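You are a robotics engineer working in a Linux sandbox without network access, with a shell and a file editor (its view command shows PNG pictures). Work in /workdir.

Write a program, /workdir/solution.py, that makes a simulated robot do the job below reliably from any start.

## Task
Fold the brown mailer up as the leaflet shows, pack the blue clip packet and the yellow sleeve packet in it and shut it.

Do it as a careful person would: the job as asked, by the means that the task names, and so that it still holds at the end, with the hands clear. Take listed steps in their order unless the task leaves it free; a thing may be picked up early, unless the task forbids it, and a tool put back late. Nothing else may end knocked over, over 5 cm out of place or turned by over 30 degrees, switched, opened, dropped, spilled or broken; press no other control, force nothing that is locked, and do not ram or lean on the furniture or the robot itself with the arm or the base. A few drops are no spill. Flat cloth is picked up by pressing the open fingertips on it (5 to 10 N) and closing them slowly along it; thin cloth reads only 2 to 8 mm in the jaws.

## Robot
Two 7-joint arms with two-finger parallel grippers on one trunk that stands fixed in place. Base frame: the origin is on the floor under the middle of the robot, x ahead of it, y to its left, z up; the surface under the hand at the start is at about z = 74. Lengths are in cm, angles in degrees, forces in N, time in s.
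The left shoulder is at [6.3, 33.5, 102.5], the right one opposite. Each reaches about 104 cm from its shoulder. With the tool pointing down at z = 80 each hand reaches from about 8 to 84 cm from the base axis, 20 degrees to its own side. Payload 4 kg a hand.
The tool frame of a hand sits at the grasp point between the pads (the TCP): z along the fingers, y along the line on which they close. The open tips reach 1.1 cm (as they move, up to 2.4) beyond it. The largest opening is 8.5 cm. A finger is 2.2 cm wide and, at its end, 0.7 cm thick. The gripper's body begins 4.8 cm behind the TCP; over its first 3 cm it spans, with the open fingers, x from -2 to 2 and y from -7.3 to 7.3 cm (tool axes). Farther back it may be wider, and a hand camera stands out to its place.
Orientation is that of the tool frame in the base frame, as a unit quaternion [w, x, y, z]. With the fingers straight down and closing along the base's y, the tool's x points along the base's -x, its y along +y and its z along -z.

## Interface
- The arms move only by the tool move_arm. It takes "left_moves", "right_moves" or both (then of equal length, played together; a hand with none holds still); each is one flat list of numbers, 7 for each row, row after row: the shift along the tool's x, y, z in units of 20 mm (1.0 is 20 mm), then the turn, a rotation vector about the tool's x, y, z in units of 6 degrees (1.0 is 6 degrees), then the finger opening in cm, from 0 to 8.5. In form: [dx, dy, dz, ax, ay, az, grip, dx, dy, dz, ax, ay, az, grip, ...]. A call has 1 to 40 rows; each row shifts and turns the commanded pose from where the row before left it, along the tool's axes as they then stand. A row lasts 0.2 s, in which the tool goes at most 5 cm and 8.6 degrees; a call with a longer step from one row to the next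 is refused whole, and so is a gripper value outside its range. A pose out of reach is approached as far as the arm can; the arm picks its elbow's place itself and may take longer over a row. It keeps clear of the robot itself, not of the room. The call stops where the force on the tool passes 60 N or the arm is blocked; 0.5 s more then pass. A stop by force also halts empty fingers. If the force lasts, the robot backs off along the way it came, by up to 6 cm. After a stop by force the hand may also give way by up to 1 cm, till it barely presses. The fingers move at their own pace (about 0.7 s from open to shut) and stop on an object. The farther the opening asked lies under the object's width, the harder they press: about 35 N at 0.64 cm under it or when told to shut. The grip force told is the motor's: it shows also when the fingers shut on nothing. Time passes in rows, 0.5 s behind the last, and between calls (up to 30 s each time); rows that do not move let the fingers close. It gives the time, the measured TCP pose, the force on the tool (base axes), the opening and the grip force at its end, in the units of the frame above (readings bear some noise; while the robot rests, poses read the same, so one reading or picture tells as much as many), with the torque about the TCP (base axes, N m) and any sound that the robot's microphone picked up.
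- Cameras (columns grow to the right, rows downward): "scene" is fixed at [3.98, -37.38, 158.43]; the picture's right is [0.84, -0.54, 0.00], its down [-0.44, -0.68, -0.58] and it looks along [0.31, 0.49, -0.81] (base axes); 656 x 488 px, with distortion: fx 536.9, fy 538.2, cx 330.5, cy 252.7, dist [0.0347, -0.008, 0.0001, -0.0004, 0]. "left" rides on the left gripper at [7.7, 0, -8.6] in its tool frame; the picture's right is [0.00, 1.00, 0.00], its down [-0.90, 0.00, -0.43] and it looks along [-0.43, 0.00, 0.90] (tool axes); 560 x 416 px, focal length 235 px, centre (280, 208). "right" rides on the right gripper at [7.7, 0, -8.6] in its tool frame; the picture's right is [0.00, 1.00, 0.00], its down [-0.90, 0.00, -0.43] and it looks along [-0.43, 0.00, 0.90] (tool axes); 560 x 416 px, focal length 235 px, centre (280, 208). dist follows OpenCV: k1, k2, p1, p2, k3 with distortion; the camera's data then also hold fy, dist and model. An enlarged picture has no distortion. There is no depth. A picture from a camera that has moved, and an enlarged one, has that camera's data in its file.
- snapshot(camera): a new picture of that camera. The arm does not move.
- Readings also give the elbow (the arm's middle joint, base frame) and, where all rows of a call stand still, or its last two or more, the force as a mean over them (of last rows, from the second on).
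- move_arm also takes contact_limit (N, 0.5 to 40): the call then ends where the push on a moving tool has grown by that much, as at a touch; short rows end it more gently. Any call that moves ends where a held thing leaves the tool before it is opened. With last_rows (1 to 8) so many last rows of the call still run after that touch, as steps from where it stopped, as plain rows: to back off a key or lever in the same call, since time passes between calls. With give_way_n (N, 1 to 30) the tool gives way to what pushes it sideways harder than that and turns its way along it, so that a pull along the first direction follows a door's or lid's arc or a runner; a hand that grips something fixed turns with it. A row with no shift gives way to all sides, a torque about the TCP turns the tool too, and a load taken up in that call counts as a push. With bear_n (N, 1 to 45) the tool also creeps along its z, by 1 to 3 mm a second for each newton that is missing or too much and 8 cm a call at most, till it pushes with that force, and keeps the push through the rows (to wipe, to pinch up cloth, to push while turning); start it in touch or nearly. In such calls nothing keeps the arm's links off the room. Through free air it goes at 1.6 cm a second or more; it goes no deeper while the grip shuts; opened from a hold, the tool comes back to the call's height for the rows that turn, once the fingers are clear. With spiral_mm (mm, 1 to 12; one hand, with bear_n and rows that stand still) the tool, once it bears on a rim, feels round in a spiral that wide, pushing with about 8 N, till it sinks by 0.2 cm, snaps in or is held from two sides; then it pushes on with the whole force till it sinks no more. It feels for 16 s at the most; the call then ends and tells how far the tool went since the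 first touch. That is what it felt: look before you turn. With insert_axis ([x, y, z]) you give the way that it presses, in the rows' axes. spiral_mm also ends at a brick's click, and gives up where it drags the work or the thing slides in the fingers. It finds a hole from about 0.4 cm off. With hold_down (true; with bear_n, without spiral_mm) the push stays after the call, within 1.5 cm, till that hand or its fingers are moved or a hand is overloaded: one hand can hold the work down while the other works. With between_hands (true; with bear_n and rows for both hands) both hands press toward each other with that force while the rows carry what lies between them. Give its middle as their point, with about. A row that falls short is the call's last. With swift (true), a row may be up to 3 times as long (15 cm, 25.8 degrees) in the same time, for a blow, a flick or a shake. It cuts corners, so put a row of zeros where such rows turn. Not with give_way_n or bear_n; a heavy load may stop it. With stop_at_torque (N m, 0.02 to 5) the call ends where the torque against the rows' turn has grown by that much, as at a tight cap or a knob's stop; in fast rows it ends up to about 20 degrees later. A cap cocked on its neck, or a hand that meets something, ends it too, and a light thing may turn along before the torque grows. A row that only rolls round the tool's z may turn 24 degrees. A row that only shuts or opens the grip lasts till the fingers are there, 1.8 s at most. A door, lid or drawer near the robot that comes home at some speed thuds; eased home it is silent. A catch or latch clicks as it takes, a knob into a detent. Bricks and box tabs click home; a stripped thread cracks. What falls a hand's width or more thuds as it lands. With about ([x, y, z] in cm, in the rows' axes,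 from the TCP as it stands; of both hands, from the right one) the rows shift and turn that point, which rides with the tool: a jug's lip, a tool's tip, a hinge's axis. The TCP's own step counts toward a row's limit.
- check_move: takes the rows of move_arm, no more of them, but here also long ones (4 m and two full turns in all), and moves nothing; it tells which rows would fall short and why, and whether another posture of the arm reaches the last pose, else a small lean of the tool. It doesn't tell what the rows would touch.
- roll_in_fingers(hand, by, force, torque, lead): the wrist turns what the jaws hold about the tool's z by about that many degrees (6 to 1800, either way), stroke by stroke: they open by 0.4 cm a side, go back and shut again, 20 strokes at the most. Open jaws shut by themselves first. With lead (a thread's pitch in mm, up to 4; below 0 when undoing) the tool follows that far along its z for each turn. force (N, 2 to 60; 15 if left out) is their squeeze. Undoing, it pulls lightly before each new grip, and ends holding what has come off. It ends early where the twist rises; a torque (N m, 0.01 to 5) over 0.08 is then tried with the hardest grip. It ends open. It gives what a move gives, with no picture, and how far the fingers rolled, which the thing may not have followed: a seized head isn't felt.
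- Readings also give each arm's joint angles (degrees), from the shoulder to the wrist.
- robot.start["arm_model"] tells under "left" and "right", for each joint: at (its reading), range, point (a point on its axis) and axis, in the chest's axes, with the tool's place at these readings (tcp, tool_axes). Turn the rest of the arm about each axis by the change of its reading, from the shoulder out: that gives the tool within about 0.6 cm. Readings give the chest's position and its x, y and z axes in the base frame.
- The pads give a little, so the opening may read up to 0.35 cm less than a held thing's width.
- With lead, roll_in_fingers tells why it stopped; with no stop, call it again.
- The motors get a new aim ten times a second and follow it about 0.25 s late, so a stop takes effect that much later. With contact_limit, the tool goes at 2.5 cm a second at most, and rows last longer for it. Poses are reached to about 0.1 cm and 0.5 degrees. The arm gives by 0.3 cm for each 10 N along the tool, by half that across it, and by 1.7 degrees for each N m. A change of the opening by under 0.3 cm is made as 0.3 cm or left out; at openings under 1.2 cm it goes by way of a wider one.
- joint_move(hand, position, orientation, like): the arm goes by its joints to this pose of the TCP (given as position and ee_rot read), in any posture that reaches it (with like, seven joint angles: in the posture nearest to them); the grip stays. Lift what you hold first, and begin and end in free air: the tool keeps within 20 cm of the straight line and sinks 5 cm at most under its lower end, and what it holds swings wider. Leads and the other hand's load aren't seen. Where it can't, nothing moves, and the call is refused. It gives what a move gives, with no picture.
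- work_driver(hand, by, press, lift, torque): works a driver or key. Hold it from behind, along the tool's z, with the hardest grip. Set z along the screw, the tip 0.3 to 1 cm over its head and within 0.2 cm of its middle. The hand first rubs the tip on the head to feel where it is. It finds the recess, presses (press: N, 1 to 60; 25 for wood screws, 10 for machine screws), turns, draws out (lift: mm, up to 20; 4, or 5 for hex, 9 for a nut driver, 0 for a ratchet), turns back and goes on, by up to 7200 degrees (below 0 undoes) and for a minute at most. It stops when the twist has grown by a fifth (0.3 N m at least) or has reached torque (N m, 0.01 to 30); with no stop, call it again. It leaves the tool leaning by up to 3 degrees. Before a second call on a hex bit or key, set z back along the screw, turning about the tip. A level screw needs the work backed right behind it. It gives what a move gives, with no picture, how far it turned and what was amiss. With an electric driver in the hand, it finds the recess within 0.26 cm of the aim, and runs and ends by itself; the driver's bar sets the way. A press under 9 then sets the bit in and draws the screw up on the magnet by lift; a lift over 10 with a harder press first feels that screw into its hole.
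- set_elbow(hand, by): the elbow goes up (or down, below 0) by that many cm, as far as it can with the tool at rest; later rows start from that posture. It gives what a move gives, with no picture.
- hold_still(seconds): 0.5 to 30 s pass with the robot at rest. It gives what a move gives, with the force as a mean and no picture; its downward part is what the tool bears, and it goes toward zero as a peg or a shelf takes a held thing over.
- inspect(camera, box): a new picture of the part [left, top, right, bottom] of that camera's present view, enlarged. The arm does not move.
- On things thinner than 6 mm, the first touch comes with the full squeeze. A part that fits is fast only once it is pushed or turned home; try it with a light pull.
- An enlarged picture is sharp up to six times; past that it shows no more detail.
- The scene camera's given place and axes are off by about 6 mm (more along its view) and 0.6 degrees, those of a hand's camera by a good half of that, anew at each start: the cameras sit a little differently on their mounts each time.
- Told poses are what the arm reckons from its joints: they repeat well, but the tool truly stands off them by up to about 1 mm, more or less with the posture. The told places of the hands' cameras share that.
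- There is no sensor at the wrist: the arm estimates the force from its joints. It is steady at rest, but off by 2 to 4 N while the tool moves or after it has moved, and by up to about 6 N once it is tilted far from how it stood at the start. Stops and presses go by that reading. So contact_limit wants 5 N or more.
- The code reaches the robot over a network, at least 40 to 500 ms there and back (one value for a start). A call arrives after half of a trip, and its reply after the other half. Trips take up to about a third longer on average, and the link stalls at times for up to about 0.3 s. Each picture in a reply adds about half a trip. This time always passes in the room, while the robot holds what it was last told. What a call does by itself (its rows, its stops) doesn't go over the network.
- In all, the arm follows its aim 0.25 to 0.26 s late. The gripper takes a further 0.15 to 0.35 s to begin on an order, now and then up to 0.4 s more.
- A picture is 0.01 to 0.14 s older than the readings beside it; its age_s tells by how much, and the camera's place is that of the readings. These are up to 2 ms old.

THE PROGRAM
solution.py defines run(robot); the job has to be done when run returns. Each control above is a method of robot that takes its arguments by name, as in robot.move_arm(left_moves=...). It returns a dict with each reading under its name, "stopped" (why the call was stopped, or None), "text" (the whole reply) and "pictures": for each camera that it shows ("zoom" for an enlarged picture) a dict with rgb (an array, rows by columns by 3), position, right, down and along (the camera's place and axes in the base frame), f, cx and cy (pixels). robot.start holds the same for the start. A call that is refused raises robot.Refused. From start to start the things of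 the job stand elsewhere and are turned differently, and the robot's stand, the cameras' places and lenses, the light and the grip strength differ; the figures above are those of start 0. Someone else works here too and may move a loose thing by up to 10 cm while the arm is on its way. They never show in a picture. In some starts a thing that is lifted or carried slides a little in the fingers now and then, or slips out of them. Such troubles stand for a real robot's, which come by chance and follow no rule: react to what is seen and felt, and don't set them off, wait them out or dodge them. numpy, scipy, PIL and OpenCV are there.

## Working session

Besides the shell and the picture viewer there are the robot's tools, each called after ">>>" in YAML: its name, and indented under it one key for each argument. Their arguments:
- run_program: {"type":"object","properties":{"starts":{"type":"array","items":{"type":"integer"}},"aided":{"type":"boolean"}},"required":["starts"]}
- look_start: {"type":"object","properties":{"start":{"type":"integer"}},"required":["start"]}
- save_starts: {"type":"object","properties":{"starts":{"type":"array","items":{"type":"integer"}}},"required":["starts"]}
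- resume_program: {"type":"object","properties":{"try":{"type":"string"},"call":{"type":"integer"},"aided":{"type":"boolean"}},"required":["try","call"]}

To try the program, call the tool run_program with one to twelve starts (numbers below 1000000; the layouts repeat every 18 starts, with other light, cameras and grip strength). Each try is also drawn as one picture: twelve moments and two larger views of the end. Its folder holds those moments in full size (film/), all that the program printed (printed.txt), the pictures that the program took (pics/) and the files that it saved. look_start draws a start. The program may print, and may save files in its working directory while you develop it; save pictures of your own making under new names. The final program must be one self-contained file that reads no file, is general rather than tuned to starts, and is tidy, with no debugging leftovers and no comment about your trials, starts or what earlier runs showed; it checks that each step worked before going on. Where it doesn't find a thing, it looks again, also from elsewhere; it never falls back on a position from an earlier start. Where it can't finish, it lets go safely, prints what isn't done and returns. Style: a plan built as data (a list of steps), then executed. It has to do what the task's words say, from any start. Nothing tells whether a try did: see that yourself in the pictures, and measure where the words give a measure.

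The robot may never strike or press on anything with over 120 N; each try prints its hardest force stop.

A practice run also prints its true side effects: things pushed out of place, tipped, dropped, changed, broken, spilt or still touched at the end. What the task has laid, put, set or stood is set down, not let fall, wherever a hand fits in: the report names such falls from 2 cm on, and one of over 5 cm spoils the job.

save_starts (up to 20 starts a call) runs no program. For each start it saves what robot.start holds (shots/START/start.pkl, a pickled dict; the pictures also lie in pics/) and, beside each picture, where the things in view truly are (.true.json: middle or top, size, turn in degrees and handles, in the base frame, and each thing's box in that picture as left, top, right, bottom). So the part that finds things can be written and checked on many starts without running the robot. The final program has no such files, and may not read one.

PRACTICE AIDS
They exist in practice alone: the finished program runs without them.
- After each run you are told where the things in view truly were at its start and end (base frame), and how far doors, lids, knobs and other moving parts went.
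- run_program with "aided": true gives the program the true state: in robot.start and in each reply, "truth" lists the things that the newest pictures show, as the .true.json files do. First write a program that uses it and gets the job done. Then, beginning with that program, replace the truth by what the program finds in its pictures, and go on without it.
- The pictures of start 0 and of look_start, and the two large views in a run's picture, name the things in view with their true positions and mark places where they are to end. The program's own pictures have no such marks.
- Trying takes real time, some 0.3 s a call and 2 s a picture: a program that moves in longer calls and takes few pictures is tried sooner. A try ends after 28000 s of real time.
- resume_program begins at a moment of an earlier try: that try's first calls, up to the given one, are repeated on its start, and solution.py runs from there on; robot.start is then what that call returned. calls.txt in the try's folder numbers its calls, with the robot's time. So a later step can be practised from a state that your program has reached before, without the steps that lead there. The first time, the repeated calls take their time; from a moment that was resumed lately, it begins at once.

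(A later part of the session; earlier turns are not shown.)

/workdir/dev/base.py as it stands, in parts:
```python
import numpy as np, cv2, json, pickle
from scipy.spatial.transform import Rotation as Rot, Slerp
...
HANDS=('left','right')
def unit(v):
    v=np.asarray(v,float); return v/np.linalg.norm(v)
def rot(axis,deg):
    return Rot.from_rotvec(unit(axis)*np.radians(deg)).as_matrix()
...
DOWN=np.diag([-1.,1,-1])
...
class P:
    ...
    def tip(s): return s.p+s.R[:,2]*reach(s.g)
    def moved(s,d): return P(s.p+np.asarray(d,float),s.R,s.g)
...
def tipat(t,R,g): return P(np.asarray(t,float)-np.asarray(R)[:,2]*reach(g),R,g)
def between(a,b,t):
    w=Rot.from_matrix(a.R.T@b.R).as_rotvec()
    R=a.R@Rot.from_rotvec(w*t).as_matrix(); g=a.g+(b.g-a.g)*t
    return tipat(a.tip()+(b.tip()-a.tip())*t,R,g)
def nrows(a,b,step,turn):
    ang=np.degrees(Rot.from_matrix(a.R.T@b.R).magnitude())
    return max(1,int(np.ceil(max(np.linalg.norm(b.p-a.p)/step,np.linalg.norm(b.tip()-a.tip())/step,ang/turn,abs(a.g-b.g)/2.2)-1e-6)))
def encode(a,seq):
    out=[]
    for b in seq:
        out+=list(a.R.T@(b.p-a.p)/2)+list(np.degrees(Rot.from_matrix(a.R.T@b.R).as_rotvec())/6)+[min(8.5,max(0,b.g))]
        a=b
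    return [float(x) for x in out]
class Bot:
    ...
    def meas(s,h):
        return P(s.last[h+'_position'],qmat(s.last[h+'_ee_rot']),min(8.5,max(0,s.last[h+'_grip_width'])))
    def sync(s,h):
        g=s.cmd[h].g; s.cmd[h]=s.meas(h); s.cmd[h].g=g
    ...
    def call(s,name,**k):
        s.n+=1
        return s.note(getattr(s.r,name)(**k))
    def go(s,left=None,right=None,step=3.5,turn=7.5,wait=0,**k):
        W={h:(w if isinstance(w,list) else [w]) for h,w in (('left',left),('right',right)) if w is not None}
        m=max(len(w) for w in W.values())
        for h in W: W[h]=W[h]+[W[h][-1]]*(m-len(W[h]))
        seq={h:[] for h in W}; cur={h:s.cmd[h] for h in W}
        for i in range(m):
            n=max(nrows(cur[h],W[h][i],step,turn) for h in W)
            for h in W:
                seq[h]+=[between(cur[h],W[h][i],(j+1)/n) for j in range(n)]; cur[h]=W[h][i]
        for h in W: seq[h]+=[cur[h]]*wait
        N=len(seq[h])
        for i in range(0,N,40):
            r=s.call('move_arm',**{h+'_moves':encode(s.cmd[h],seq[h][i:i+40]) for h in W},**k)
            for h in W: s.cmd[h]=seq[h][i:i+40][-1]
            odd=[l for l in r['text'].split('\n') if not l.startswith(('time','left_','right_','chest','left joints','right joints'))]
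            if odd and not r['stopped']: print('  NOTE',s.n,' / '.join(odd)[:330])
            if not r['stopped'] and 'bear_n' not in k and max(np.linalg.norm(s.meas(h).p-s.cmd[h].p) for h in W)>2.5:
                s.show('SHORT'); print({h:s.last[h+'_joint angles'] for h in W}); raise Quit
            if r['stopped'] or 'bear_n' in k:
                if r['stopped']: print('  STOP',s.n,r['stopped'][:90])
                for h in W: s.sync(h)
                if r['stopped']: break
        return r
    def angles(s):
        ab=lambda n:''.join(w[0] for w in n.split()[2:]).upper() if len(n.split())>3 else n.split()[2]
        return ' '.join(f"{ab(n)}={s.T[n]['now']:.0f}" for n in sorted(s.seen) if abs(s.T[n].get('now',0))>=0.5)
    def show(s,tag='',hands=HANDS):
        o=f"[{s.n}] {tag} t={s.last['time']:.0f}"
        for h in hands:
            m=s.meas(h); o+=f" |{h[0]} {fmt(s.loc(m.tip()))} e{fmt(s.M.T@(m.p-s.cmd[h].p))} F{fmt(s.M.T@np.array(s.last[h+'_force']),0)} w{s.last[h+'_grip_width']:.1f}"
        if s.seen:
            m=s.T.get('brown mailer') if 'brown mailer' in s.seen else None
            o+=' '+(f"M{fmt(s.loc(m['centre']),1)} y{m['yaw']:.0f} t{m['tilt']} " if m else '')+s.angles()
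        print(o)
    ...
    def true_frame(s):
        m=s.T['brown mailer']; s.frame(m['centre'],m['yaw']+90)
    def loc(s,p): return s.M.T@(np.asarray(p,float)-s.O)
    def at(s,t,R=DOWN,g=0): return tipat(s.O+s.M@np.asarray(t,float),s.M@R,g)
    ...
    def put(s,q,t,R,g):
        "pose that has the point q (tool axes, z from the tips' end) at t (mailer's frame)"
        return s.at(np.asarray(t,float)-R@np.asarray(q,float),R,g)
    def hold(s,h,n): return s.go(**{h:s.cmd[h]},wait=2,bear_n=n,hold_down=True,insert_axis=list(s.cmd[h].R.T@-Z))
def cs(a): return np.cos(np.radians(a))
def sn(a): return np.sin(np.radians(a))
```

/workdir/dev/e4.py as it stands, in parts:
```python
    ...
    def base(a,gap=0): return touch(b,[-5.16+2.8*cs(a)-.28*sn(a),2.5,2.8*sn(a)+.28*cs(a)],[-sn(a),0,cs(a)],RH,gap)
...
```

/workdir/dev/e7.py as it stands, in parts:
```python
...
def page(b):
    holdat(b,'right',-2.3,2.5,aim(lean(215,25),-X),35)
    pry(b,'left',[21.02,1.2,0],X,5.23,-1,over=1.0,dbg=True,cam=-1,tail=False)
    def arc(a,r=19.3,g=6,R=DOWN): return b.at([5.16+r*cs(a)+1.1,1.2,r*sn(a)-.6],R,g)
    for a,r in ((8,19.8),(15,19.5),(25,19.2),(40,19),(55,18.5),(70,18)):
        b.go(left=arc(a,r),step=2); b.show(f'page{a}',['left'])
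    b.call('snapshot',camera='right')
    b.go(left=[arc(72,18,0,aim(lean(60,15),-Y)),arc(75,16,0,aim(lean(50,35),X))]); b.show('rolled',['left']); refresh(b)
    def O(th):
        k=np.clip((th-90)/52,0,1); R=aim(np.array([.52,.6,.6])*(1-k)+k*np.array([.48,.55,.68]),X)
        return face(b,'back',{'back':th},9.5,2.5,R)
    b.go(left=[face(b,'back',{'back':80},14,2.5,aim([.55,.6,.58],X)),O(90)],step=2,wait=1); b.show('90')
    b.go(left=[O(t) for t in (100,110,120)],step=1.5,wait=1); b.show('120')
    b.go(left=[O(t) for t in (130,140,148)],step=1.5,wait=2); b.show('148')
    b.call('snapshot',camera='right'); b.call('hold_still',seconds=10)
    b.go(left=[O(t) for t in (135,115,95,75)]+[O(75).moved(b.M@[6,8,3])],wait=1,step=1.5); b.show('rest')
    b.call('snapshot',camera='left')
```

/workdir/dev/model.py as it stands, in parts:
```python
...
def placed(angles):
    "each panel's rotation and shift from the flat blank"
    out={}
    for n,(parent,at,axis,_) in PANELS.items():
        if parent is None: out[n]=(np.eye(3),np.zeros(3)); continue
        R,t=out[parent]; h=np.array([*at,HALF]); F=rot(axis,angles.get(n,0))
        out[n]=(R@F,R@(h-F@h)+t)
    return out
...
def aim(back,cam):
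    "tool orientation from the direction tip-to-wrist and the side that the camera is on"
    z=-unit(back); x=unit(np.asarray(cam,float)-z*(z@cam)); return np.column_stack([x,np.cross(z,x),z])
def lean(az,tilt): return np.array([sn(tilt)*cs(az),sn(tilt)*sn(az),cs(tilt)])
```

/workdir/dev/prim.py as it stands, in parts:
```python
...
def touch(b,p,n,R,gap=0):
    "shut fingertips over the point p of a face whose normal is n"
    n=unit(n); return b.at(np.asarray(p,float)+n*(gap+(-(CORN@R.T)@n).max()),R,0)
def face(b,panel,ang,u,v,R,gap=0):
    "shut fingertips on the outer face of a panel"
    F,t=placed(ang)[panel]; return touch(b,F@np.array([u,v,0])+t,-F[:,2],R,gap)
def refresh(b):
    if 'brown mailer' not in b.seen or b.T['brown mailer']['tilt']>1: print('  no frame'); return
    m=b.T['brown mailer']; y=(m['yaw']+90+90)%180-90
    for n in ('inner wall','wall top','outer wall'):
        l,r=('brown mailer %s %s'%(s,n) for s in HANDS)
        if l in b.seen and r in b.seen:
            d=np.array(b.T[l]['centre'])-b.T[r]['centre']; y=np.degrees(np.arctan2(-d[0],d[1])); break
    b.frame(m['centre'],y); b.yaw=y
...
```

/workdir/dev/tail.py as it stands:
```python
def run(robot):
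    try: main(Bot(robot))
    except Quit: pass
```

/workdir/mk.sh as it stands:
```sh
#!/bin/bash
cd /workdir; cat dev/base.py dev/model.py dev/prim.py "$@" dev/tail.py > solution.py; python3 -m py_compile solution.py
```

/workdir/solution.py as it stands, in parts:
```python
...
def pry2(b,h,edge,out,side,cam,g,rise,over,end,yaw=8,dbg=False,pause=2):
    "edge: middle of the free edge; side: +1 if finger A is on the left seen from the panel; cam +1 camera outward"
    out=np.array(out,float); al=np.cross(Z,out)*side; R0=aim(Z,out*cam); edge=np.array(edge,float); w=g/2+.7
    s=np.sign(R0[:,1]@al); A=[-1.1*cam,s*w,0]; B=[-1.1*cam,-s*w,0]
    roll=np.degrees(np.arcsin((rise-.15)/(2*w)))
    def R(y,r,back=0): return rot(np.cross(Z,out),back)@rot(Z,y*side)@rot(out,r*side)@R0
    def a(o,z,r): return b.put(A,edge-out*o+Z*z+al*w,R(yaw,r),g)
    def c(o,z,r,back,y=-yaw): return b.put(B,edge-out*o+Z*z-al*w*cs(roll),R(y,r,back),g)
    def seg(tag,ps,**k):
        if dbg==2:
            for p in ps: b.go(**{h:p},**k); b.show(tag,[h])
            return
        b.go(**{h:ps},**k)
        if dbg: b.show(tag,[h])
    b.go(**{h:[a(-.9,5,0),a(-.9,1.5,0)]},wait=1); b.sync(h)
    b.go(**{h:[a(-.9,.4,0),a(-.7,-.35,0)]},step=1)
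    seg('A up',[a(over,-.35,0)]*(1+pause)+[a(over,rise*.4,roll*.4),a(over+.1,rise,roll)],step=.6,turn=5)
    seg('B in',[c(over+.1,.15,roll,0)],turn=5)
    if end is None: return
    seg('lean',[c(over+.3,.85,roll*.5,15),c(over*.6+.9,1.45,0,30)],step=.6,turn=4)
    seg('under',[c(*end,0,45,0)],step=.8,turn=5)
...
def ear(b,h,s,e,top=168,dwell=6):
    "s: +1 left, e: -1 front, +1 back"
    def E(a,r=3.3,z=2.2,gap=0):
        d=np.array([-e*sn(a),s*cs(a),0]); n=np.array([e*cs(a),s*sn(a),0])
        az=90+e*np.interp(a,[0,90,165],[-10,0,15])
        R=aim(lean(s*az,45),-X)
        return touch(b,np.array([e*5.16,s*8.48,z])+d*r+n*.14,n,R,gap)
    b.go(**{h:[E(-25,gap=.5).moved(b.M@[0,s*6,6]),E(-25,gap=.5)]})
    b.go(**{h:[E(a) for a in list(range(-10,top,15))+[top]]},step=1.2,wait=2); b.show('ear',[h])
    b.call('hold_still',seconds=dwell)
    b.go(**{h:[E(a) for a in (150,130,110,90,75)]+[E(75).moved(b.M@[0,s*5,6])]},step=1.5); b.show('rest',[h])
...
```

View /workdir/tmp/m.png

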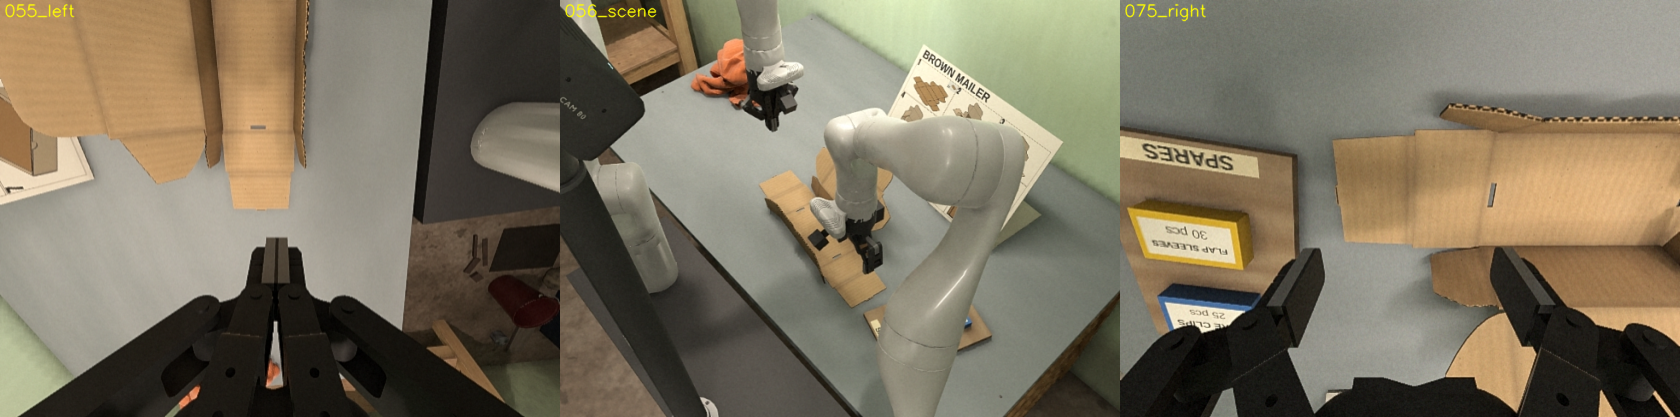

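```bash
cd /workdir; cat > dev/f1.py <<'E'
def blend(R0,R1,k): return R0@Rot.from_rotvec(Rot.from_matrix(R0.T@R1).as_rotvec()*np.clip(k,0,1)).as_matrix()
def holdopen(b,h,u,v,R,N=40,g=8.5,up=9,via=0):
    p=touch(b,[u,v,.28],Z,R,.3); p=tipat(p.tip(),p.R,g); d=b.M@X*via
    b.go(**{h:[p.moved(d+[0,0,up]),p.moved(d+[0,0,.3]),p]}); b.hold(h,N)
def unhold(b,h,d=7,via=0):
    r=b.go(**{h:b.cmd[h].moved([0,0,2.2])},wait=1); b.sync(h); b.go(**{h:[b.cmd[h].moved(b.M@X*via),b.cmd[h].moved(b.M@X*via+[0,0,d])]})
def gp(p,g): return tipat(p.tip(),p.R,g)
def press(b,h,n,N,rows): return b.go(**{h:b.cmd[h]},wait=rows,bear_n=N,insert_axis=list(b.cmd[h].R.T@b.M@unit(n)))
def pry2(b,h,edge,out,side,cam,g,rise,over,end,yaw=8,dbg=False,pause=1):
    "edge: middle of the free edge; side: +1 if finger A is on the left seen from the panel; cam +1 camera outward"
    out=np.array(out,float); al=np.cross(Z,out)*side; R0=aim(Z,out*cam); edge=np.array(edge,float); w=g/2+.7
    s=np.sign(R0[:,1]@al); A=[-1.1*cam,s*w,0]; B=[-1.1*cam,-s*w,0]
    roll=np.degrees(np.arcsin((rise-.15)/(2*w)))
    def R(y,r,back=0): return rot(np.cross(Z,out),back)@rot(Z,y*side)@rot(out,r*side)@R0
    def a(o,z,r): return b.put(A,edge-out*o+Z*z+al*w,R(yaw,r),g)
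    def c(o,z,r,back,y=-yaw): return b.put(B,edge-out*o+Z*z-al*w*cs(roll),R(y,r,back),g)
    def seg(tag,ps,**k):
        b.go(**{h:ps},**k)
        if dbg: b.show(tag,[h])
    b.go(**{h:[a(-.9,6,0),a(-.9,1.5,0)]},wait=1); b.sync(h)
    b.go(**{h:[a(-.9,.4,0),a(-.7,-.35,0)]},step=1)
    seg('A up',[a(over,-.35,0)]*(1+pause)+[a(over,rise*.4,roll*.4),a(over+.1,rise,roll)],step=.6,turn=5)
    seg('B in',[c(over+.1,.15,roll,0)],turn=5)
    seg('lean',[c(over+.3,.85,roll*.5,15),c(over*.6+.9,1.45,0,30)],step=.6,turn=4)
    seg('under',[c(*end,0,45,0)],step=.8,turn=5)
def front(b):
    holdopen(b,'left',2.9,0,aim(lean(0,20),X))
    pry2(b,'right',[-11.05,0,0],-X,-1,1,6,1.1,1.6,(2.6,2.6))
    def O(a): return gp(face(b,'front',{'front':a},-9.7,0,aim(lean(180,np.interp(a,[90,150],[42,20])),-X)),6)
    b.go(right=[O(a) for a in (60,75,90,105,120,135,145,155)],step=1.5)
    press(b,'right',[sn(160),0,cs(160)],24,39); b.show('over')
    b.go(right=[O(a) for a in (140,120,100,80)]+[O(80).moved([0,0,10])]); b.show('rest',[])
    unhold(b,'left',10); refresh(b)
def back(b):
    b.go(left=b.at([15,14,14],aim(Z,-Y),0))
    holdopen(b,'right',-2.4,0,aim(lean(180,15),-X),via=2); refresh(b); b.show('held',['right'])
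    pry2(b,'left',[17.07,12.62,0],Y,1,-1,0,.65,1.3,(3.0,1.9),yaw=12); refresh(b)
    def Rw(th): return blend(aim(lean(90,62),Z),aim([.5,.62,.6],X),(th-35)/65)
    def O(th,lid,w,u,v):
        return face(b,'wingL' if v>7.7 else 'lid' if u>11.06 else 'back',{'back':th,'lid':lid,'wingL':w},u,v,Rw(th))
    b.go(left=b.put([1.1,0,0],[17.07,9.4,2.3],Rw(0),0),step=1)
    for k in ((15,4,25,17,9.5),(30,6,25,17,9.5),(45,6,25,16.7,9.3),(60,6,20,16.3,8.6),(80,5,0,15.5,7),(95,0,0,13,5)):
        b.go(left=O(*k),step=2); b.show(str(k[0]),['left'])
    b.go(left=[O(t,0,0,9.4,v) for t,v in ((105,4),(120,3),(135,2),(150,2))],step=1.5)
    press(b,'left',[-sn(160),0,cs(160)],30,39); b.show('over')
    b.go(left=[O(t,0,0,9.4,3) for t in (140,120,100,80)]+[O(80,0,0,9.4,3).moved(b.M@[4,10,3])],step=2); b.show('rest',[])
    unhold(b,'right',12,via=2); b.show('free',[]); refresh(b)
def ear(b,h,s,e,top=168,dwell=5):
    "s: +1 left, e: -1 front, +1 back"
    def E(a,r=3.3,z=2.2,gap=0):
        d=np.array([-e*sn(a),s*cs(a),0]); n=np.array([e*cs(a),s*sn(a),0])
        az=90+e*np.interp(a,[0,90,165],[-10,0,15])
        R=aim(lean(s*az,45),-X)
        return touch(b,np.array([e*5.16,s*8.48,z])+d*r+n*.14,n,R,gap)
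    b.go(**{h:[E(-35,gap=.5).moved(b.M@[0,s*6,5]),E(-35,gap=.5)]})
    b.go(**{h:[E(a) for a in list(range(-20,top,15))+[top]]},step=1.2,wait=2); b.show('ear',[])
    b.call('hold_still',seconds=dwell)
    b.go(**{h:[E(a) for a in (150,130,110,90,75)]+[E(75).moved(b.M@[0,s*5,6])]},step=1.5); b.show('rest',[])
def ears(b,s):
    h,o=HANDS[::s]
    b.go(**{h:b.at([0,s*20,12],aim(lean(s*90,45),-X),0)})
    holdopen(b,o,0,-s*15.5,DOWN,30); refresh(b)
    ear(b,h,s,1); ear(b,h,s,-1)
    unhold(b,o,10)
def finger(b,p,n,R,g,s):
    "open jaws with the tip of the finger on side s of the tool's y on a face"
    C=np.array([(x,s*(g/2+y),0) for x in(-1.1,1.1) for y in(0,.7)]); c=C.mean(0); n=unit(n)
    return b.put(c,np.asarray(p,float)+n*(-((C-c)@R.T)@n).max(),R,g)
def side(b,s,dbg=True):
    h,o=HANDS[::s]; n='LR'[s<0]
    b.go(**{h:b.at([0,s*22,12],aim(Z,-s*Y),5)})
    holdopen(b,o,0,-s*2.5,aim(lean(-s*90,15),-X),40,g=0); refresh(b)
    pry2(b,h,[0,s*21.12,0],s*Y,s,-1,5,1.1,1.4,(2.4,2.6)); b.show('under',[h])
    def pt(th,T,v):
        F,t=placed({'outer'+n:th,'top'+n:T/2,'inner'+n:T/2})['inner'+n]; return F@[0,s*v,0]+t,-F[:,2]
    R0=aim(lean(s*90,45),Z)
    def Rl(l): return aim(lean(s*90,l),-X)
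    b.go(**{h:[gp(touch(b,*pt(th,15,19.3),R0),5) for th in (25,40,55)]},step=2); b.show('55',[h])
    b.go(**{h:[touch(b,*pt(th,15,19),R0) for th in (70,85)]+[touch(b,*pt(90,20,19),Rl(45))]},step=2); b.show('90',[h])
    def I(T,l,g): return finger(b,*pt(90,T,19),Rl(l),g,-s)
    b.go(**{h:[I(40,38,2.5),I(65,28,4.9),I(90,20,4.9)]},step=1.5); b.show('T90',[h])
    for T,l in ((110,16),(130,11),(150,6),(165,2),(180,0)):
        p=I(T,l,4); v=s*b.loc(p.tip()-p.R[:,1]*s*2)[1]; g=(9.0-v)/cs(l)
        r=b.go(**{h:I(T,l,g)},step=.5,wait=1); b.show(f'T{T} g{g:.1f}',[h])
    b.go(**{h:gp(b.cmd[h],.4)},wait=2); b.show('squeezed',[h])
    b.go(**{h:[gp(b.cmd[h],3)]*4+[gp(b.cmd[h],3).moved([0,0,9])]}); b.show('done',[h])
    unhold(b,o,10)
def peek(b,h='left'):
    b.go(left=b.at([-2,10,24],aim(Z,-X),8.5),right=b.at([-2,-18,16],DOWN,8.5)); b.call('snapshot',camera=h); b.show('look',[]); refresh(b)
E
cat > dev/m.py <<'E'
def main(b):
    b.true_frame()
    b.go(left=b.at([2,0,22],aim(Z,X),8.5),right=b.at([-14,-12,16],DOWN,6)); b.call('snapshot',camera='left'); refresh(b)
    front(b); back(b); peek(b); ears(b,-1); ears(b,1); peek(b); side(b,1); peek(b)
E
./mk.sh dev/f1.py dev/m.py
```

```text
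(no output)
```

>>> run_program:
  starts: [10]
  aided: true

```text
start 10: the program ran to its end; ended at 218 s after 89 calls; force stops 1, the hardest at 60 N; side effects: none; picture: runs/030_start10/film.png
truly, at the start (base frame, cm): brown mailer middle [39.0, 18.6, 74.1], turned -91.0 degrees; blue clip packet middle [45.9, -17.6, 76.2], turned -109.0 degrees; brown mailer inside top [39.4, 18.6, 74.3], turned -91.0 degrees; yellow sleeve packet middle [37.4, -14.7, 76.2], turned -109.0 degrees; brown mailer left lid wing middle [55.2, 28.3, 74.1], turned to 0.0 degrees (shut 90.0, open 0.0); brown mailer left back ear middle [47.1, 29.3, 74.1], turned to 0.0 degrees (shut 90.0, open 0.0); spares work board middle [40.7, -15.8, 74.7], turned -109.0 degrees; brown mailer left wall top middle [39.2, 33.7, 74.1], turned to -0.0 degrees (shut 90.0, open 0.0); brown mailer left inner wall middle [39.3, 36.9, 74.1], turned to -0.0 degrees (shut 90.0, open 0.0); brown mailer left outer wall middle [39.2, 30.4, 74.1], turned to -0.0 degrees (shut 90.0, open 0.0); brown mailer lid middle [55.1, 18.4, 74.1], turned to -0.0 degrees (shut 90.0, open 0.0); brown mailer back wall middle [47.2, 18.5, 74.1], turned to -0.0 degrees (shut 90.0, open 0.0); brown mailer tuck flap middle [62.7, 18.3, 74.1], turned to -0.0 degrees (shut 90.0, open 0.0); brown mailer left front ear middle [31.2, 29.5, 74.1], turned to -0.0 degrees (shut 90.0, open 0.0); brown mailer right inner wall middle [38.8, 0.4, 74.1], turned to -0.0 degrees (shut 90.0, open 0.0); brown mailer right wall top middle [38.8, 3.6, 74.1], turned to -0.0 degrees (shut 90.0, open 0.0)
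truly, at the end (base frame, cm): brown mailer middle [40.0, 18.4, 74.2], turned -89.0 degrees; blue clip packet middle [45.9, -17.6, 76.2], turned -109.0 degrees; brown mailer inside top [40.4, 18.4, 74.3], turned -89.0 degrees; yellow sleeve packet middle [37.4, -14.7, 76.2], turned -109.0 degrees; brown mailer left inner wall middle [39.9, 29.3, 83.4], turned to 1.4 degrees (shut 90.0, open 0.0); brown mailer right inner wall middle [40.2, 0.1, 74.2], turned to -0.1 degrees (shut 90.0, open 0.0); brown mailer right wall top middle [40.1, 3.3, 74.2], turned to 0.1 degrees (shut 90.0, open 0.0); brown mailer right outer wall middle [40.1, 6.6, 74.2], turned to 0.1 degrees (shut 90.0, open 0.0); brown mailer left wall top middle [39.9, 28.7, 80.2], turned to 1.5 degrees (shut 90.0, open 0.0); brown mailer right front ear middle [32.1, 7.6, 74.2], turned to 0.3 degrees (shut 90.0, open 0.0); brown mailer right back ear middle [48.0, 7.7, 74.9], turned to 0.0 degrees (shut 90.0, open 0.0); brown mailer left outer wall middle [39.9, 27.9, 77.0], turned to 76.5 degrees (shut 90.0, open 0.0); spares work board middle [40.7, -15.8, 74.7], turned -109.0 degrees; brown mailer right lid wing middle [55.8, 8.7, 76.8], turned to 0.0 degrees (shut 90.0, open 0.0); brown mailer front wall middle [31.9, 18.3, 74.2], turned to 0.2 degrees (shut 90.0, open 0.0); brown mailer left front ear middle [31.9, 29.1, 74.2], turned to 0.1 degrees (shut 90.0, open 0.0)
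truly, parts that move: brown mailer left lid wing turns from 90 (shut) to 0 (open) degrees: 0 at the start, 0 to 72.4 on the way, 45.1 at the end; brown mailer left back ear turns from 90 (shut) to 0 (open) degrees: 0 at the start, 0 to 0.3 on the way, 0.3 at the end; brown mailer left wall top turns from 90 (shut) to 0 (open) degrees: -0 at the start, -7.3 to 7.7 on the way, 1.5 at the end; brown mailer left inner wall turns from 90 (shut) to 0 (open) degrees: -0 at the start, -6.9 to 6.8 on the way, 1.4 at the end; brown mailer left outer wall turns from 90 (shut) to 0 (open) degrees: -0 at the start, -0 to 134.6 on the way, 76.5 at the end; brown mailer lid turns from 90 (shut) to 0 (open) degrees: -0 at the start, -1.6 to 7.8 on the way, -1.5 at the end; brown mailer back wall turns from 90 (shut) to 0 (open) degrees: -0 at the start, -0 to 49.5 on the way, 14.7 at the end; brown mailer tuck flap turns from 90 (shut) to 0 (open) degrees: -0 at the start, -0 to -0 on the way, 0 at the end
0.0,0.1,0.2) y-91 t0 BW=15
  NOTE 67 stops so far: 1, the hardest at 60 N
  NOTE 68 stops so far: 1, the hardest at 60 N
  NOTE 69 stops so far: 1, the hardest at 60 N
  NOTE 70 stops so far: 1, the hardest at 60 N
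  NOTE 71 stops so far: 1, the hardest at 60 N
  NOTE 72 stops so far: 1, the hardest at 60 N
  NOTE 73 stops so far: 1, the hardest at 60 N
  NOTE 74 stops so far: 1, the hardest at 60 N
  NOTE 75 stops so far: 1, the hardest at 60 N
[75] under t=194 |l (-0.05,19.54,1.83) e(-0.02,0.04,0.01) F(-0,-1,0) w5.0 M(0.0,0.0,0.1) y-91 t0 BW=15 LIW=7 LOW=13 LWT=8
  NOTE 76 stops so far: 1, the hardest at 60 N
[76] 55 t=196 |l (0.03,14.94,8.82) e(0.03,0.00,-0.01) F(-0,-2,-0) w5.0 M(0.0,0.0,0.1) y-91 t0 BW=15 LIW=6 LOW=56 LWT=7
  NOTE 77 stops so far: 1, the hardest at 60 N
[77] 90 t=200 |l (0.03,7.85,10.17) e(0.03,-0.05,-0.06) F(1,-4,1) w0.0 M(-0.0,0.1,0.1) y-91 t0 BW=15 LIW=4 LOW=95 LWT=4
  NOTE 78 stops so far: 1, the hardest at 60 N
[78] T90 t=202 |l (0.02,7.38,5.80) e(0.02,-0.02,-0.02) F(0,-1,2) w4.9 M(-0.0,0.1,0.1) y-91 t0 BW=15 LIW=3 LOW=123 LWT=3
  NOTE 79 stops so far: 1, the hardest at 60 N
[79] T110 g4.0 t=203 |l (-0.03,7.07,4.86) e(-0.04,0.01,-0.02) F(1,-1,2) w4.0 M(0.1,0.1,0.1) y-91 t0 BW=15 LIW=-4 LOW=130 LWT=-2
  NOTE 80 stops so far: 1, the hardest at 60 N
[80] T130 g3.5 t=204 |l (-0.01,7.31,3.96) e(-0.02,0.03,0.02) F(0,-1,2) w3.5 M(0.1,0.1,0.1) y-91 t0 BW=15 LIW=-6 LOW=133 LWT=-7
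  NOTE 81 stops so far: 1, the hardest at 60 N
[81] T150 g2.7 t=206 |l (0.05,7.64,3.25) e(0.04,-0.03,0.09) F(2,-1,3) w2.6 M(0.1,0.1,0.1) y-91 t0 BW=15 LIW=-7 LOW=135 LWT=-7
  NOTE 82 stops so far: 1, the hardest at 60 N
[82] T165 g1.9 t=207 |l (0.05,7.99,2.79) e(0.04,-0.07,0.04) F(0,-1,4) w1.9 M(0.1,0.1,0.1) y-91 t0 BW=15 LIW=-6 LOW=134 LWT=-7
  NOTE 83 stops so far: 1, the hardest at 60 N
[83] T180 g1.0 t=209 |l (0.03,8.49,2.47) e(0.02,-0.02,0.01) F(-1,-2,2) w1.0 M(0.1,0.1,0.1) y-91 t0 BW=15 LIW=-1 LLW=45 LOW=128 LWT=-1
  NOTE 84 stops so far: 1, the hardest at 60 N
[84] squeezed t=210 |l (0.01,8.48,2.45) e(0.00,-0.03,-0.01) F(-0,-2,2) w0.5 M(0.1,0.1,0.1) y-91 t0 BW=15 LIW=-1 LLW=45 LOW=125 LWT=-1
  NOTE 85 stops so far: 1, the hardest at 60 N
[85] done t=213 |l (-0.01,8.46,11.45) e(-0.03,-0.06,-0.01) F(-1,-1,1) w3.0 M(0.1,0.1,0.1) y-91 t0 BW=15 LIW=1 LOW=104 LWT=2
  NOTE 86 stops so far: 1, the hardest at 60 N
  NOTE 87 stops so far: 1, the hardest at 60 N
  NOTE 88 stops so far: 1, the hardest at 60 N
[89] look t=218 M(-0.1,-0.2,0.2) y-89 t0 LIW=1 LOW=76 LWT=2
```

```bash
cd /workdir; grep -v 'stops so far' runs/030_start10/printed.txt | head -24 | cut -c1-230; sed -i "s/'left joints','right joints'))\]/'left joints','right joints','stops so far'))]/" dev/base.py
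```

```text
  STOP 7 stopped in row 1 (right hand): the held thing left the tool; the commanded pose is now the
  STOP 8 stopped in row 4 (left hand): the force on the tool passed its limit at 60 N (the readings
[12] over t=33 |l (3.15,-0.09,0.61) e(0.24,-0.07,0.06) F(2,-2,4) w8.5 |r (-0.35,0.28,0.61) e(0.00,0.00,0.00) F(-6,-4,23) w6.1 M(0.6,0.0,0.1) y-89 t0 
  STOP 13 stopped in row 3 (right hand): the held thing left the tool; the commanded pose is now the
[13] rest t=34 M(0.6,0.0,0.1) y-89 t0 
[18] held t=44 |r (-2.39,0.14,0.51) e(0.00,0.00,0.00) F(-3,-6,23) w8.6 M(0.0,0.0,0.1) y-89 t0 
[26] 15 t=59 |l (16.68,9.95,3.10) e(0.05,0.03,-0.03) F(1,-3,-3) w0.0 M(0.0,0.0,0.1) y-91 t0 BW=13 LLW=27 lid=6
[27] 30 t=60 |l (15.49,10.00,6.18) e(0.09,0.06,0.03) F(2,-2,-2) w0.0 M(0.0,0.0,0.1) y-91 t0 BW=28 LLW=27 lid=7
[28] 45 t=62 |l (13.33,9.81,8.41) e(0.07,0.11,0.04) F(3,-1,-1) w0.0 M(0.0,0.0,0.1) y-91 t0 BW=41 LLW=39 lid=8
[29] 60 t=63 |l (10.86,9.03,9.89) e(0.12,0.18,0.07) F(3,-1,2) w0.0 M(0.0,0.0,0.1) y-91 t0 BW=50 LLW=72 lid=8
[30] 80 t=65 |l (8.01,7.04,10.34) e(0.06,0.04,0.08) F(1,-3,-0) w0.0 M(0.0,0.0,0.1) y-91 t0 BW=15 LLW=45 lid=-1
[31] 95 t=66 |l (5.63,5.03,8.12) e(0.04,0.03,0.08) F(1,-2,0) w0.0 M(0.0,0.0,0.1) y-91 t0 BW=15 LLW=45 lid=-1
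[33] over t=78 |l (1.20,2.01,0.87) e(0.00,0.00,0.00) F(7,-2,30) w0.0 |r (-2.43,0.33,0.45) e(0.17,0.19,-0.06) F(-2,-8,38) w8.7 M(0.0,0.0,0.1) y-91 t0 BW=15 LLW=45 lid=-1
[34] rest t=81 M(0.0,0.0,0.1) y-91 t0 BW=13 LLW=45
  STOP 35 stopped in row 2 (right hand): the held thing left the tool; the commanded pose is now the
[36] free t=85 M(0.2,0.0,0.2) y-91 t0 BW=15 LLW=45 lid=-2
[38] look t=90 M(0.0,0.0,0.2) y-91 t0 
[43] ear t=103 M(0.0,0.0,0.2) y-91 t0 BW=15
[45] rest t=112 M(0.0,0.0,0.2) y-91 t0 
[47] ear t=118 M(0.0,0.0,0.2) y-91 t0 BW=15
[49] rest t=127 M(0.0,0.0,0.2) y-91 t0 LLW=45
[56] ear t=144 M(0.0,0.0,0.1) y-91 t0 BW=15 LLW=45
[58] rest t=152 M(0.0,0.0,0.1) y-91 t0 LLW=45
[60] ear t=159 M(0.0,0.0,0.1) y-91 t0 BW=15
```

```bash
cd /workdir; python3 - <<'E'
s=open('dev/base.py').read()
a=s.index("        N=len(seq[h])"); z=s.index("    def angles(s)")
s=s[:a]+'''        while seq[h]:
            r=s.call('move_arm',**{h+'_moves':encode(s.cmd[h],seq[h][:40]) for h in W},**k)
            why=r['stopped']
            odd=[l for l in r['text'].split('\\n') if not l.startswith(('time','left_','right_','chest','left joints','right joints','stops so far'))]
            if odd and not why: print('  NOTE',s.n,' / '.join(odd)[:330])
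            if why and 'left the tool' in why:
                i=int(re.search(r'row (\\d+)',why).group(1))-1
                for h in W: s.sync(h)
                n=max(nrows(s.cmd[h],seq[h][i],step,turn) for h in W)
                for h in W: seq[h]=[between(s.cmd[h],seq[h][i],(j+1)/n) for j in range(n)]+seq[h][i+1:]
                continue
            for h in W: s.cmd[h]=seq[h][:40][-1]; seq[h]=seq[h][40:]
            if not why and 'bear_n' not in k and max(np.linalg.norm(s.meas(h).p-s.cmd[h].p) for h in W)>2.5:
                s.show('SHORT'); print({h:s.last[h+'_joint angles'] for h in W}); raise Quit
            if why or 'bear_n' in k:
                for h in W: s.sync(h)
            if why:
                print('  STOP',s.n,why[:90])
                if 'contact_limit' not in k: s.show('stop'); raise Quit
                break
        return r
'''+s[z:]
s=s.replace("import numpy as np, cv2, json, pickle","import numpy as np, cv2, json, pickle, re")
s=s.replace(""" w{s.last[h+'_grip_width']:.1f}\"""",""" w{s.last[h+'_grip_width']:.1f} q{s.last[h+'_joint angles'][6]:.0f}\"""")
open('dev/base.py','w').write(s)
s=open('dev/f1.py').read()
s=s.replace("holdopen(b,'left',2.9,0,aim(lean(0,20),X))","holdopen(b,'left',2.9,0,aim(lean(0,14),X),35)")
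a=s.index("    def Rw(th)"); z=s.index("    unhold(b,'right',12,via=2)")
s=s[:a]+'''    def Rw(th):
        e,psi=(np.interp(th,[0,15,45,70,100],k) for k in ([28,24,3,-15,-40],[0,10,35,40,48]))
        F=rot(-Y,min(th,90)); return F@aim([cs(e)*sn(psi),cs(e)*cs(psi),sn(e)],Z)
    def O(th,lid,w,u,v):
        return face(b,'wingL' if v>7.7 else 'lid' if u>11.06 else 'back',{'back':th,'lid':lid,'wingL':w},u,v,Rw(th))
    b.go(left=b.put([1.1,0,0],[17.07,9.4,2.3],Rw(0),0),step=1)
    for k in ((15,4,25,17,9.5),(30,6,22,16.5,9.3),(45,6,18,16,8.8),(60,6,0,15.5,7),(80,5,0,15,5.5),(95,0,0,13,4.5)):
        b.go(left=O(*k),step=2); b.show(str(k[0]),['left'])
    b.go(left=[O(t,0,0,9.4,v) for t,v in ((105,4),(120,3),(135,2),(150,2))],step=1.5)
    press(b,'left',[-sn(160),0,cs(160)],30,39); b.show('over')
    b.go(left=[O(t,0,0,9.4,3) for t in (140,120)]+[O(110,0,0,9.4,3).moved(b.M@[5,6,1]),O(110,0,0,9.4,3).moved(b.M@[7,14,3])],step=1.5); b.show('rest',['left'])
'''+s[z:]
open('dev/f1.py','w').write(s)
E
./mk.sh dev/f1.py dev/m.py
```

```text
(no output)
```

>>> run_program:
  starts: [10]
  aided: true

```text
start 10: the program ran to its end; ended at 83 s after 35 calls; force stops 0; side effects: mailer is still touched; picture: runs/031_start10/film.png
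truly, at the start (base frame, cm): brown mailer middle [39.0, 18.6, 74.1], turned -91.0 degrees; blue clip packet middle [45.9, -17.6, 76.2], turned -109.0 degrees; brown mailer inside top [39.4, 18.6, 74.3], turned -91.0 degrees; yellow sleeve packet middle [37.4, -14.7, 76.2], turned -109.0 degrees; brown mailer left lid wing middle [55.2, 28.3, 74.1], turned to 0.0 degrees (shut 90.0, open 0.0); brown mailer left back ear middle [47.1, 29.3, 74.1], turned to 0.0 degrees (shut 90.0, open 0.0); spares work board middle [40.7, -15.8, 74.7], turned -109.0 degrees; brown mailer left wall top middle [39.2, 33.7, 74.1], turned to -0.0 degrees (shut 90.0, open 0.0); brown mailer left inner wall middle [39.3, 36.9, 74.1], turned to -0.0 degrees (shut 90.0, open 0.0); brown mailer left outer wall middle [39.2, 30.4, 74.1], turned to -0.0 degrees (shut 90.0, open 0.0); brown mailer lid middle [55.1, 18.4, 74.1], turned to -0.0 degrees (shut 90.0, open 0.0); brown mailer back wall middle [47.2, 18.5, 74.1], turned to -0.0 degrees (shut 90.0, open 0.0); brown mailer tuck flap middle [62.7, 18.3, 74.1], turned to -0.0 degrees (shut 90.0, open 0.0); brown mailer left front ear middle [31.2, 29.5, 74.1], turned to -0.0 degrees (shut 90.0, open 0.0); brown mailer right inner wall middle [38.8, 0.4, 74.1], turned to -0.0 degrees (shut 90.0, open 0.0); brown mailer right wall top middle [38.8, 3.6, 74.1], turned to -0.0 degrees (shut 90.0, open 0.0)
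truly, at the end (base frame, cm): brown mailer middle [39.7, 18.5, 74.1], turned -92.0 degrees; blue clip packet middle [45.9, -17.6, 76.2], turned -109.0 degrees; brown mailer inside top [40.1, 18.5, 74.3], turned -92.0 degrees; yellow sleeve packet middle [37.4, -14.7, 76.2], turned -109.0 degrees; brown mailer front wall middle [34.2, 18.7, 77.0], turned to 82.5 degrees (shut 90.0, open 0.0); brown mailer left lid wing middle [48.6, 27.9, 84.2], turned to 14.0 degrees (shut 90.0, open 0.0); brown mailer left back ear middle [46.5, 28.8, 76.9], turned to -24.2 degrees (shut 90.0, open 0.0); brown mailer back wall middle [45.1, 18.3, 77.1], turned to 85.3 degrees (shut 90.0, open 0.0); brown mailer left front ear middle [33.1, 28.9, 76.7], turned to -43.8 degrees (shut 90.0, open 0.0); brown mailer right front ear middle [32.3, 8.7, 76.7], turned to -43.8 degrees (shut 90.0, open 0.0); brown mailer left outer wall middle [40.3, 30.3, 74.2], turned to 0.2 degrees (shut 90.0, open 0.0); brown mailer right outer wall middle [39.2, 6.7, 74.2], turned to 0.1 degrees (shut 90.0, open 0.0); brown mailer left wall top middle [40.4, 33.6, 74.2], turned to -0.0 degrees (shut 90.0, open 0.0); brown mailer left inner wall middle [40.5, 36.8, 74.2], turned to -0.0 degrees (shut 90.0, open 0.0); brown mailer right back ear middle [45.7, 7.7, 76.9], turned to -26.4 degrees (shut 90.0, open 0.0); brown mailer lid middle [48.6, 18.1, 83.9], turned to -35.3 degrees (shut 90.0, open 0.0)
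truly, parts that move: brown mailer left lid wing turns from 90 (shut) to 0 (open) degrees: 0 at the start, 0 to 33.6 on the way, 14 at the end; brown mailer left back ear turns from 90 (shut) to 0 (open) degrees: 0 at the start, -46.7 to 0.1 on the way, -24.2 at the end; brown mailer left wall top turns from 90 (shut) to 0 (open) degrees: -0 at the start, -0 to -0 on the way, -0 at the end; brown mailer left inner wall turns from 90 (shut) to 0 (open) degrees: -0 at the start, -0 to -0 on the way, -0 at the end; brown mailer left outer wall turns from 90 (shut) to 0 (open) degrees: -0 at the start, -0 to 0.6 on the way, 0.2 at the end; brown mailer lid turns from 90 (shut) to 0 (open) degrees: -0 at the start, -66.5 to 8.9 on the way, -35.3 at the end; brown mailer back wall turns from 90 (shut) to 0 (open) degrees: -0 at the start, -0.1 to 152.7 on the way, 85.3 at the end; brown mailer tuck flap turns from 90 (shut) to 0 (open) degrees: -0 at the start, -0 to -0 on the way, 0 at the end
[12] over t=34 |l (3.44,-0.18,0.38) e(0.53,-0.13,-0.04) F(1,1,33) w8.6 q-40 |r (-0.90,0.25,1.56) e(0.00,0.00,0.00) F(-10,-5,22) w6.2 q78 M(0.6,-0.1,0.1) y-91 t0 FW=161 LFE=-78 RFE=-78
[14] rest t=37 M(0.6,-0.1,0.1) y-91 t0 FW=95 LFE=-44 RFE=-44
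[19] held t=46 |r (-2.26,0.00,0.49) e(0.00,0.00,0.00) F(-3,-6,22) w8.6 q84 M(0.0,0.0,0.1) y-91 t0 FW=84 LFE=-44 RFE=-44
[27] 15 t=62 |l (16.58,9.94,3.20) e(-0.02,0.07,-0.03) F(2,-1,3) w0.0 q113 M(0.0,0.0,0.1) y-93 t0 BW=13 FW=83 LFE=-44 LLW=25 lid=7 RFE=-44
[28] 30 t=63 |l (15.04,9.81,5.87) e(0.03,0.16,0.05) F(3,-1,1) w0.0 q129 M(0.0,0.0,0.1) y-92 t0 BW=27 FW=83 LFE=-44 LLW=27 lid=9 RFE=-44
[29] 45 t=65 |l (13.22,9.31,7.64) e(0.12,0.16,0.04) F(4,-0,0) w0.0 q141 M(0.0,0.0,0.1) y-92 t0 BW=42 FW=83 LFE=-44 LLW=26 lid=9 RFE=-44
[30] 60 t=66 |l (11.07,7.06,8.87) e(0.01,0.04,0.10) F(4,-3,1) w0.0 q148 M(0.1,0.0,0.1) y-93 t0 BW=59 FW=83 LFE=-44 LLW=14 lid=8 RFE=-44
[31] 80 t=67 |l (7.76,5.51,9.79) e(0.08,0.01,0.02) F(4,-4,1) w0.0 q156 M(0.1,0.0,0.1) y-93 t0 BW=79 FW=83 LFE=-44 LLW=14 lid=6 RFE=-44
[32] 95 t=68 |l (5.55,4.54,8.03) e(0.06,0.03,-0.01) F(2,-2,2) w0.0 q158 M(0.1,0.0,0.1) y-93 t0 BW=93 FW=83 LFE=-44 LLW=14 lid=5 RFE=-44
[34] over t=80 |l (1.68,2.40,2.30) e(0.00,0.00,0.00) F(7,4,28) w0.0 q157 |r (-2.27,0.18,0.43) e(0.18,0.18,-0.06) F(-3,-6,38) w8.7 q83 M(0.0,0.0,0.1) y-93 t0 BW=153 FW=82 LBE=-47 LFE=-44 LLW=14 lid=-66 RBE=-51 RFE=-44
  NOTE 35 left hand out of reach, approached as far as the arm can: row 13 (row 13: joint 6, 7 at its end (1 is at the shoulder); short by 0.9 cm and 1.0 degrees)
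[35] SHORT t=83 |l (9.94,13.22,5.30) e(-1.63,-3.79,-2.12) F(0,-4,-0) w0.0 q175 |r (-2.27,0.19,0.43) e(0.19,0.19,-0.06) F(-3,-6,38) w8.7 q84 M(0.0,0.0,0.1) y-92 t0 BW=85 FW=82 LBE=-24 LFE=-44 LLW=14 lid=-35 RBE=-26 RFE=-44
{'left': [-29.6, 92.8, -84.1, 43.3, 42.8, 117.9, 175.1]}
```

```bash
cd /workdir; cat > dev/pr.sh <<'E'
#!/bin/bash
# first lines of the newest run's print that the tool's reply cuts off
f=$(ls -td /workdir/runs/* | head -1)/printed.txt; n=$(wc -c <$f); [ $n -gt 3000 ] && head -c $((n-2900)) $f | cut -c1-${1:-220}
E
chmod +x dev/pr.sh; dev/pr.sh
```

```text
(no output)
```

```bash
cd /workdir; python3 - <<'E'
s=open('dev/f1.py').read()
s=s.replace("[sn(160),0,cs(160)],24,39)","[sn(160),0,cs(160)],18,39)")
s=s.replace("def pry2(b,h,edge,out,side,cam,g,rise,over,end,yaw=8,dbg=False,pause=1):","def pry2(b,h,edge,out,side,cam,g,rise,over,end,yaw=8,dbg=False,pause=1,tilt=45):").replace("c(*end,0,45,0)","c(*end,0,tilt,0)")
a=s.index("    def Rw(th)"); z=s.index("    unhold(b,'right',12,via=2)")
s=s[:a]+'''    def Rw(th):
        t=min(th,60); e,psi=(np.interp(t,[0,15,45,60],k) for k in ([28,24,3,-8],[0,10,35,38]))
        R=rot(-Y,t)@aim([cs(e)*sn(psi),cs(e)*cs(psi),sn(e)],Z); Rm=aim([.45,.65,.62],Z)
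        return R if th<=60 else blend(R,Rm,(th-60)/20) if th<=80 else blend(Rm,aim([.42,.35,.83],X),(th-80)/25)
    def O(th,lid,w,u,v):
        return face(b,'wingL' if v>7.7 else 'lid' if u>11.06 else 'back',{'back':th,'lid':lid,'wingL':w},u,v,Rw(th))
    b.go(left=[b.put([1.1,0,0],[17.07,9.4,2.3],Rw(0),0)]+[O(*k) for k in ((15,4,25,17,9.5),(30,6,22,16.5,9.3),(45,6,18,16,8.8),(60,6,0,15.5,6.5))],step=1.3); b.show('60',['left'])
    for k in ((80,5,0,15,5.5),(95,0,0,14.5,4.5),(105,-3,0,12.5,3.5)):
        b.go(left=O(*k),step=2); b.show(str(k[0]),['left'])
    b.go(left=[O(t,0,0,9.4,v) for t,v in ((110,3),(120,2),(135,1),(150,1))],step=1.5)
    press(b,'left',[-sn(160),0,cs(160)],32,39); b.show('over')
    b.go(left=[O(t,0,0,9.4,1) for t in (140,120)]+[O(110,0,0,9.4,1).moved(b.M@d) for d in ([4,0,5],[8,5,13],[8,17,14])],step=1.5); b.show('rest',['left'])
'''+s[z:]
a=s.index("def ear(b"); z=s.index("def finger(")
s=s[:a]+'''def Rear(s,az): return aim(lean(az,58),Z) if s>0 else aim(lean(-az,45),-X)
def ear(b,h,s,e,top=170,dwell=5):
    "s: +1 left, e: -1 front, +1 back"
    def E(a,r=3.5,z=1.9,gap=0):
        d=np.array([-e*sn(a),s*cs(a),0]); n=np.array([e*cs(a),s*sn(a),0])
        return touch(b,np.array([e*5.16,s*8.48,z])+d*r+n*.14,n,Rear(s,90+e*np.interp(a,[0,90,165],[-5,0,15])),gap)
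    p=b.at([e*9.8,s*10.4,1.9],Rear(s,90-e*5),0)
    b.go(**{h:[p.moved(b.M@[0,s*6,6]),p.moved(b.M@[0,s*5,1.5]),p]})
    b.go(**{h:[E(a) for a in list(range(0,top,15))+[top]]},step=1.2,wait=2); b.show('ear',[h])
    b.call('hold_still',seconds=dwell)
    b.go(**{h:[E(a) for a in (150,130,110,90,75)]+[E(75).moved(b.M@[0,s*6,5])]},step=1.5)
def nudge(b,h,s,e):
    R=Rear(s,90); p=lambda a,gap: face(b,'back' if e>0 else 'front',{'back':a,'front':a},e*8.9,s*7.2,R,gap)
    b.go(**{h:[p(70,.6).moved(b.M@[0,s*8,2]),p(70,.6)]}); b.go(**{h:p(95,0)},step=.5,wait=1); b.show('nudge',[h])
    b.go(**{h:[p(75,.3),p(75,.3).moved(b.M@[0,s*8,2])]})
def ears(b,s):
    h,o=HANDS[::s]
    b.go(**{h:b.at([0,s*20,12],Rear(s,90),0)})
    holdopen(b,o,0,-s*15.5,aim(Z,X if o=='left' else -X),30); refresh(b)
    ear(b,h,s,1); ear(b,h,s,-1); b.show('rest',[o])
    if s>0: nudge(b,h,s,-1); nudge(b,h,s,1); b.show('nudged',[])
    unhold(b,o,10)
'''+s[z:]
a=s.index("def side(b"); z=s.index("    def I(T,l,g)")
s=s[:a]+'''def side(b,s,dbg=True):
    h,o=HANDS[::s]; n='LR'[s<0]
    b.go(**{h:b.at([0,s*22,12],aim(Z,s*Y),5)})
    holdopen(b,o,0,-s*2.5,aim(lean(-s*90,12),-s*Y),35,g=0); refresh(b)
    pry2(b,h,[0,s*21.12,0],s*Y,s,1,5,1.1,1.4,(2.4,2.6),tilt=35); b.show('under')
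    def pt(th,T,v):
        F,t=placed({'outer'+n:th,'top'+n:T/2,'inner'+n:T/2})['inner'+n]; return F@[0,s*v,0]+t,-F[:,2]
    R0=aim(lean(s*90,45),s*Y)
    def Rl(l): return rot(Y,-6*(s>0))@aim(lean(s*90,l),s*X)
    b.go(**{h:[gp(touch(b,*pt(th,15,19.3),R0),5) for th in (25,40,55)]},step=2); b.show('55',[h])
    b.go(**{h:[touch(b,*pt(th,15,19),R0) for th in (70,85)]+[touch(b,*pt(90,20,19),Rl(45))]},step=2); b.show('90',[h])
'''+s[z:]
s=s.replace("b.at([-2,10,24],aim(Z,-X),8.5)","b.at([-3,12,24],aim(Z,X),8.5)")
open('dev/f1.py','w').write(s)
E
./mk.sh dev/f1.py dev/m.py
```

```text
(no output)
```

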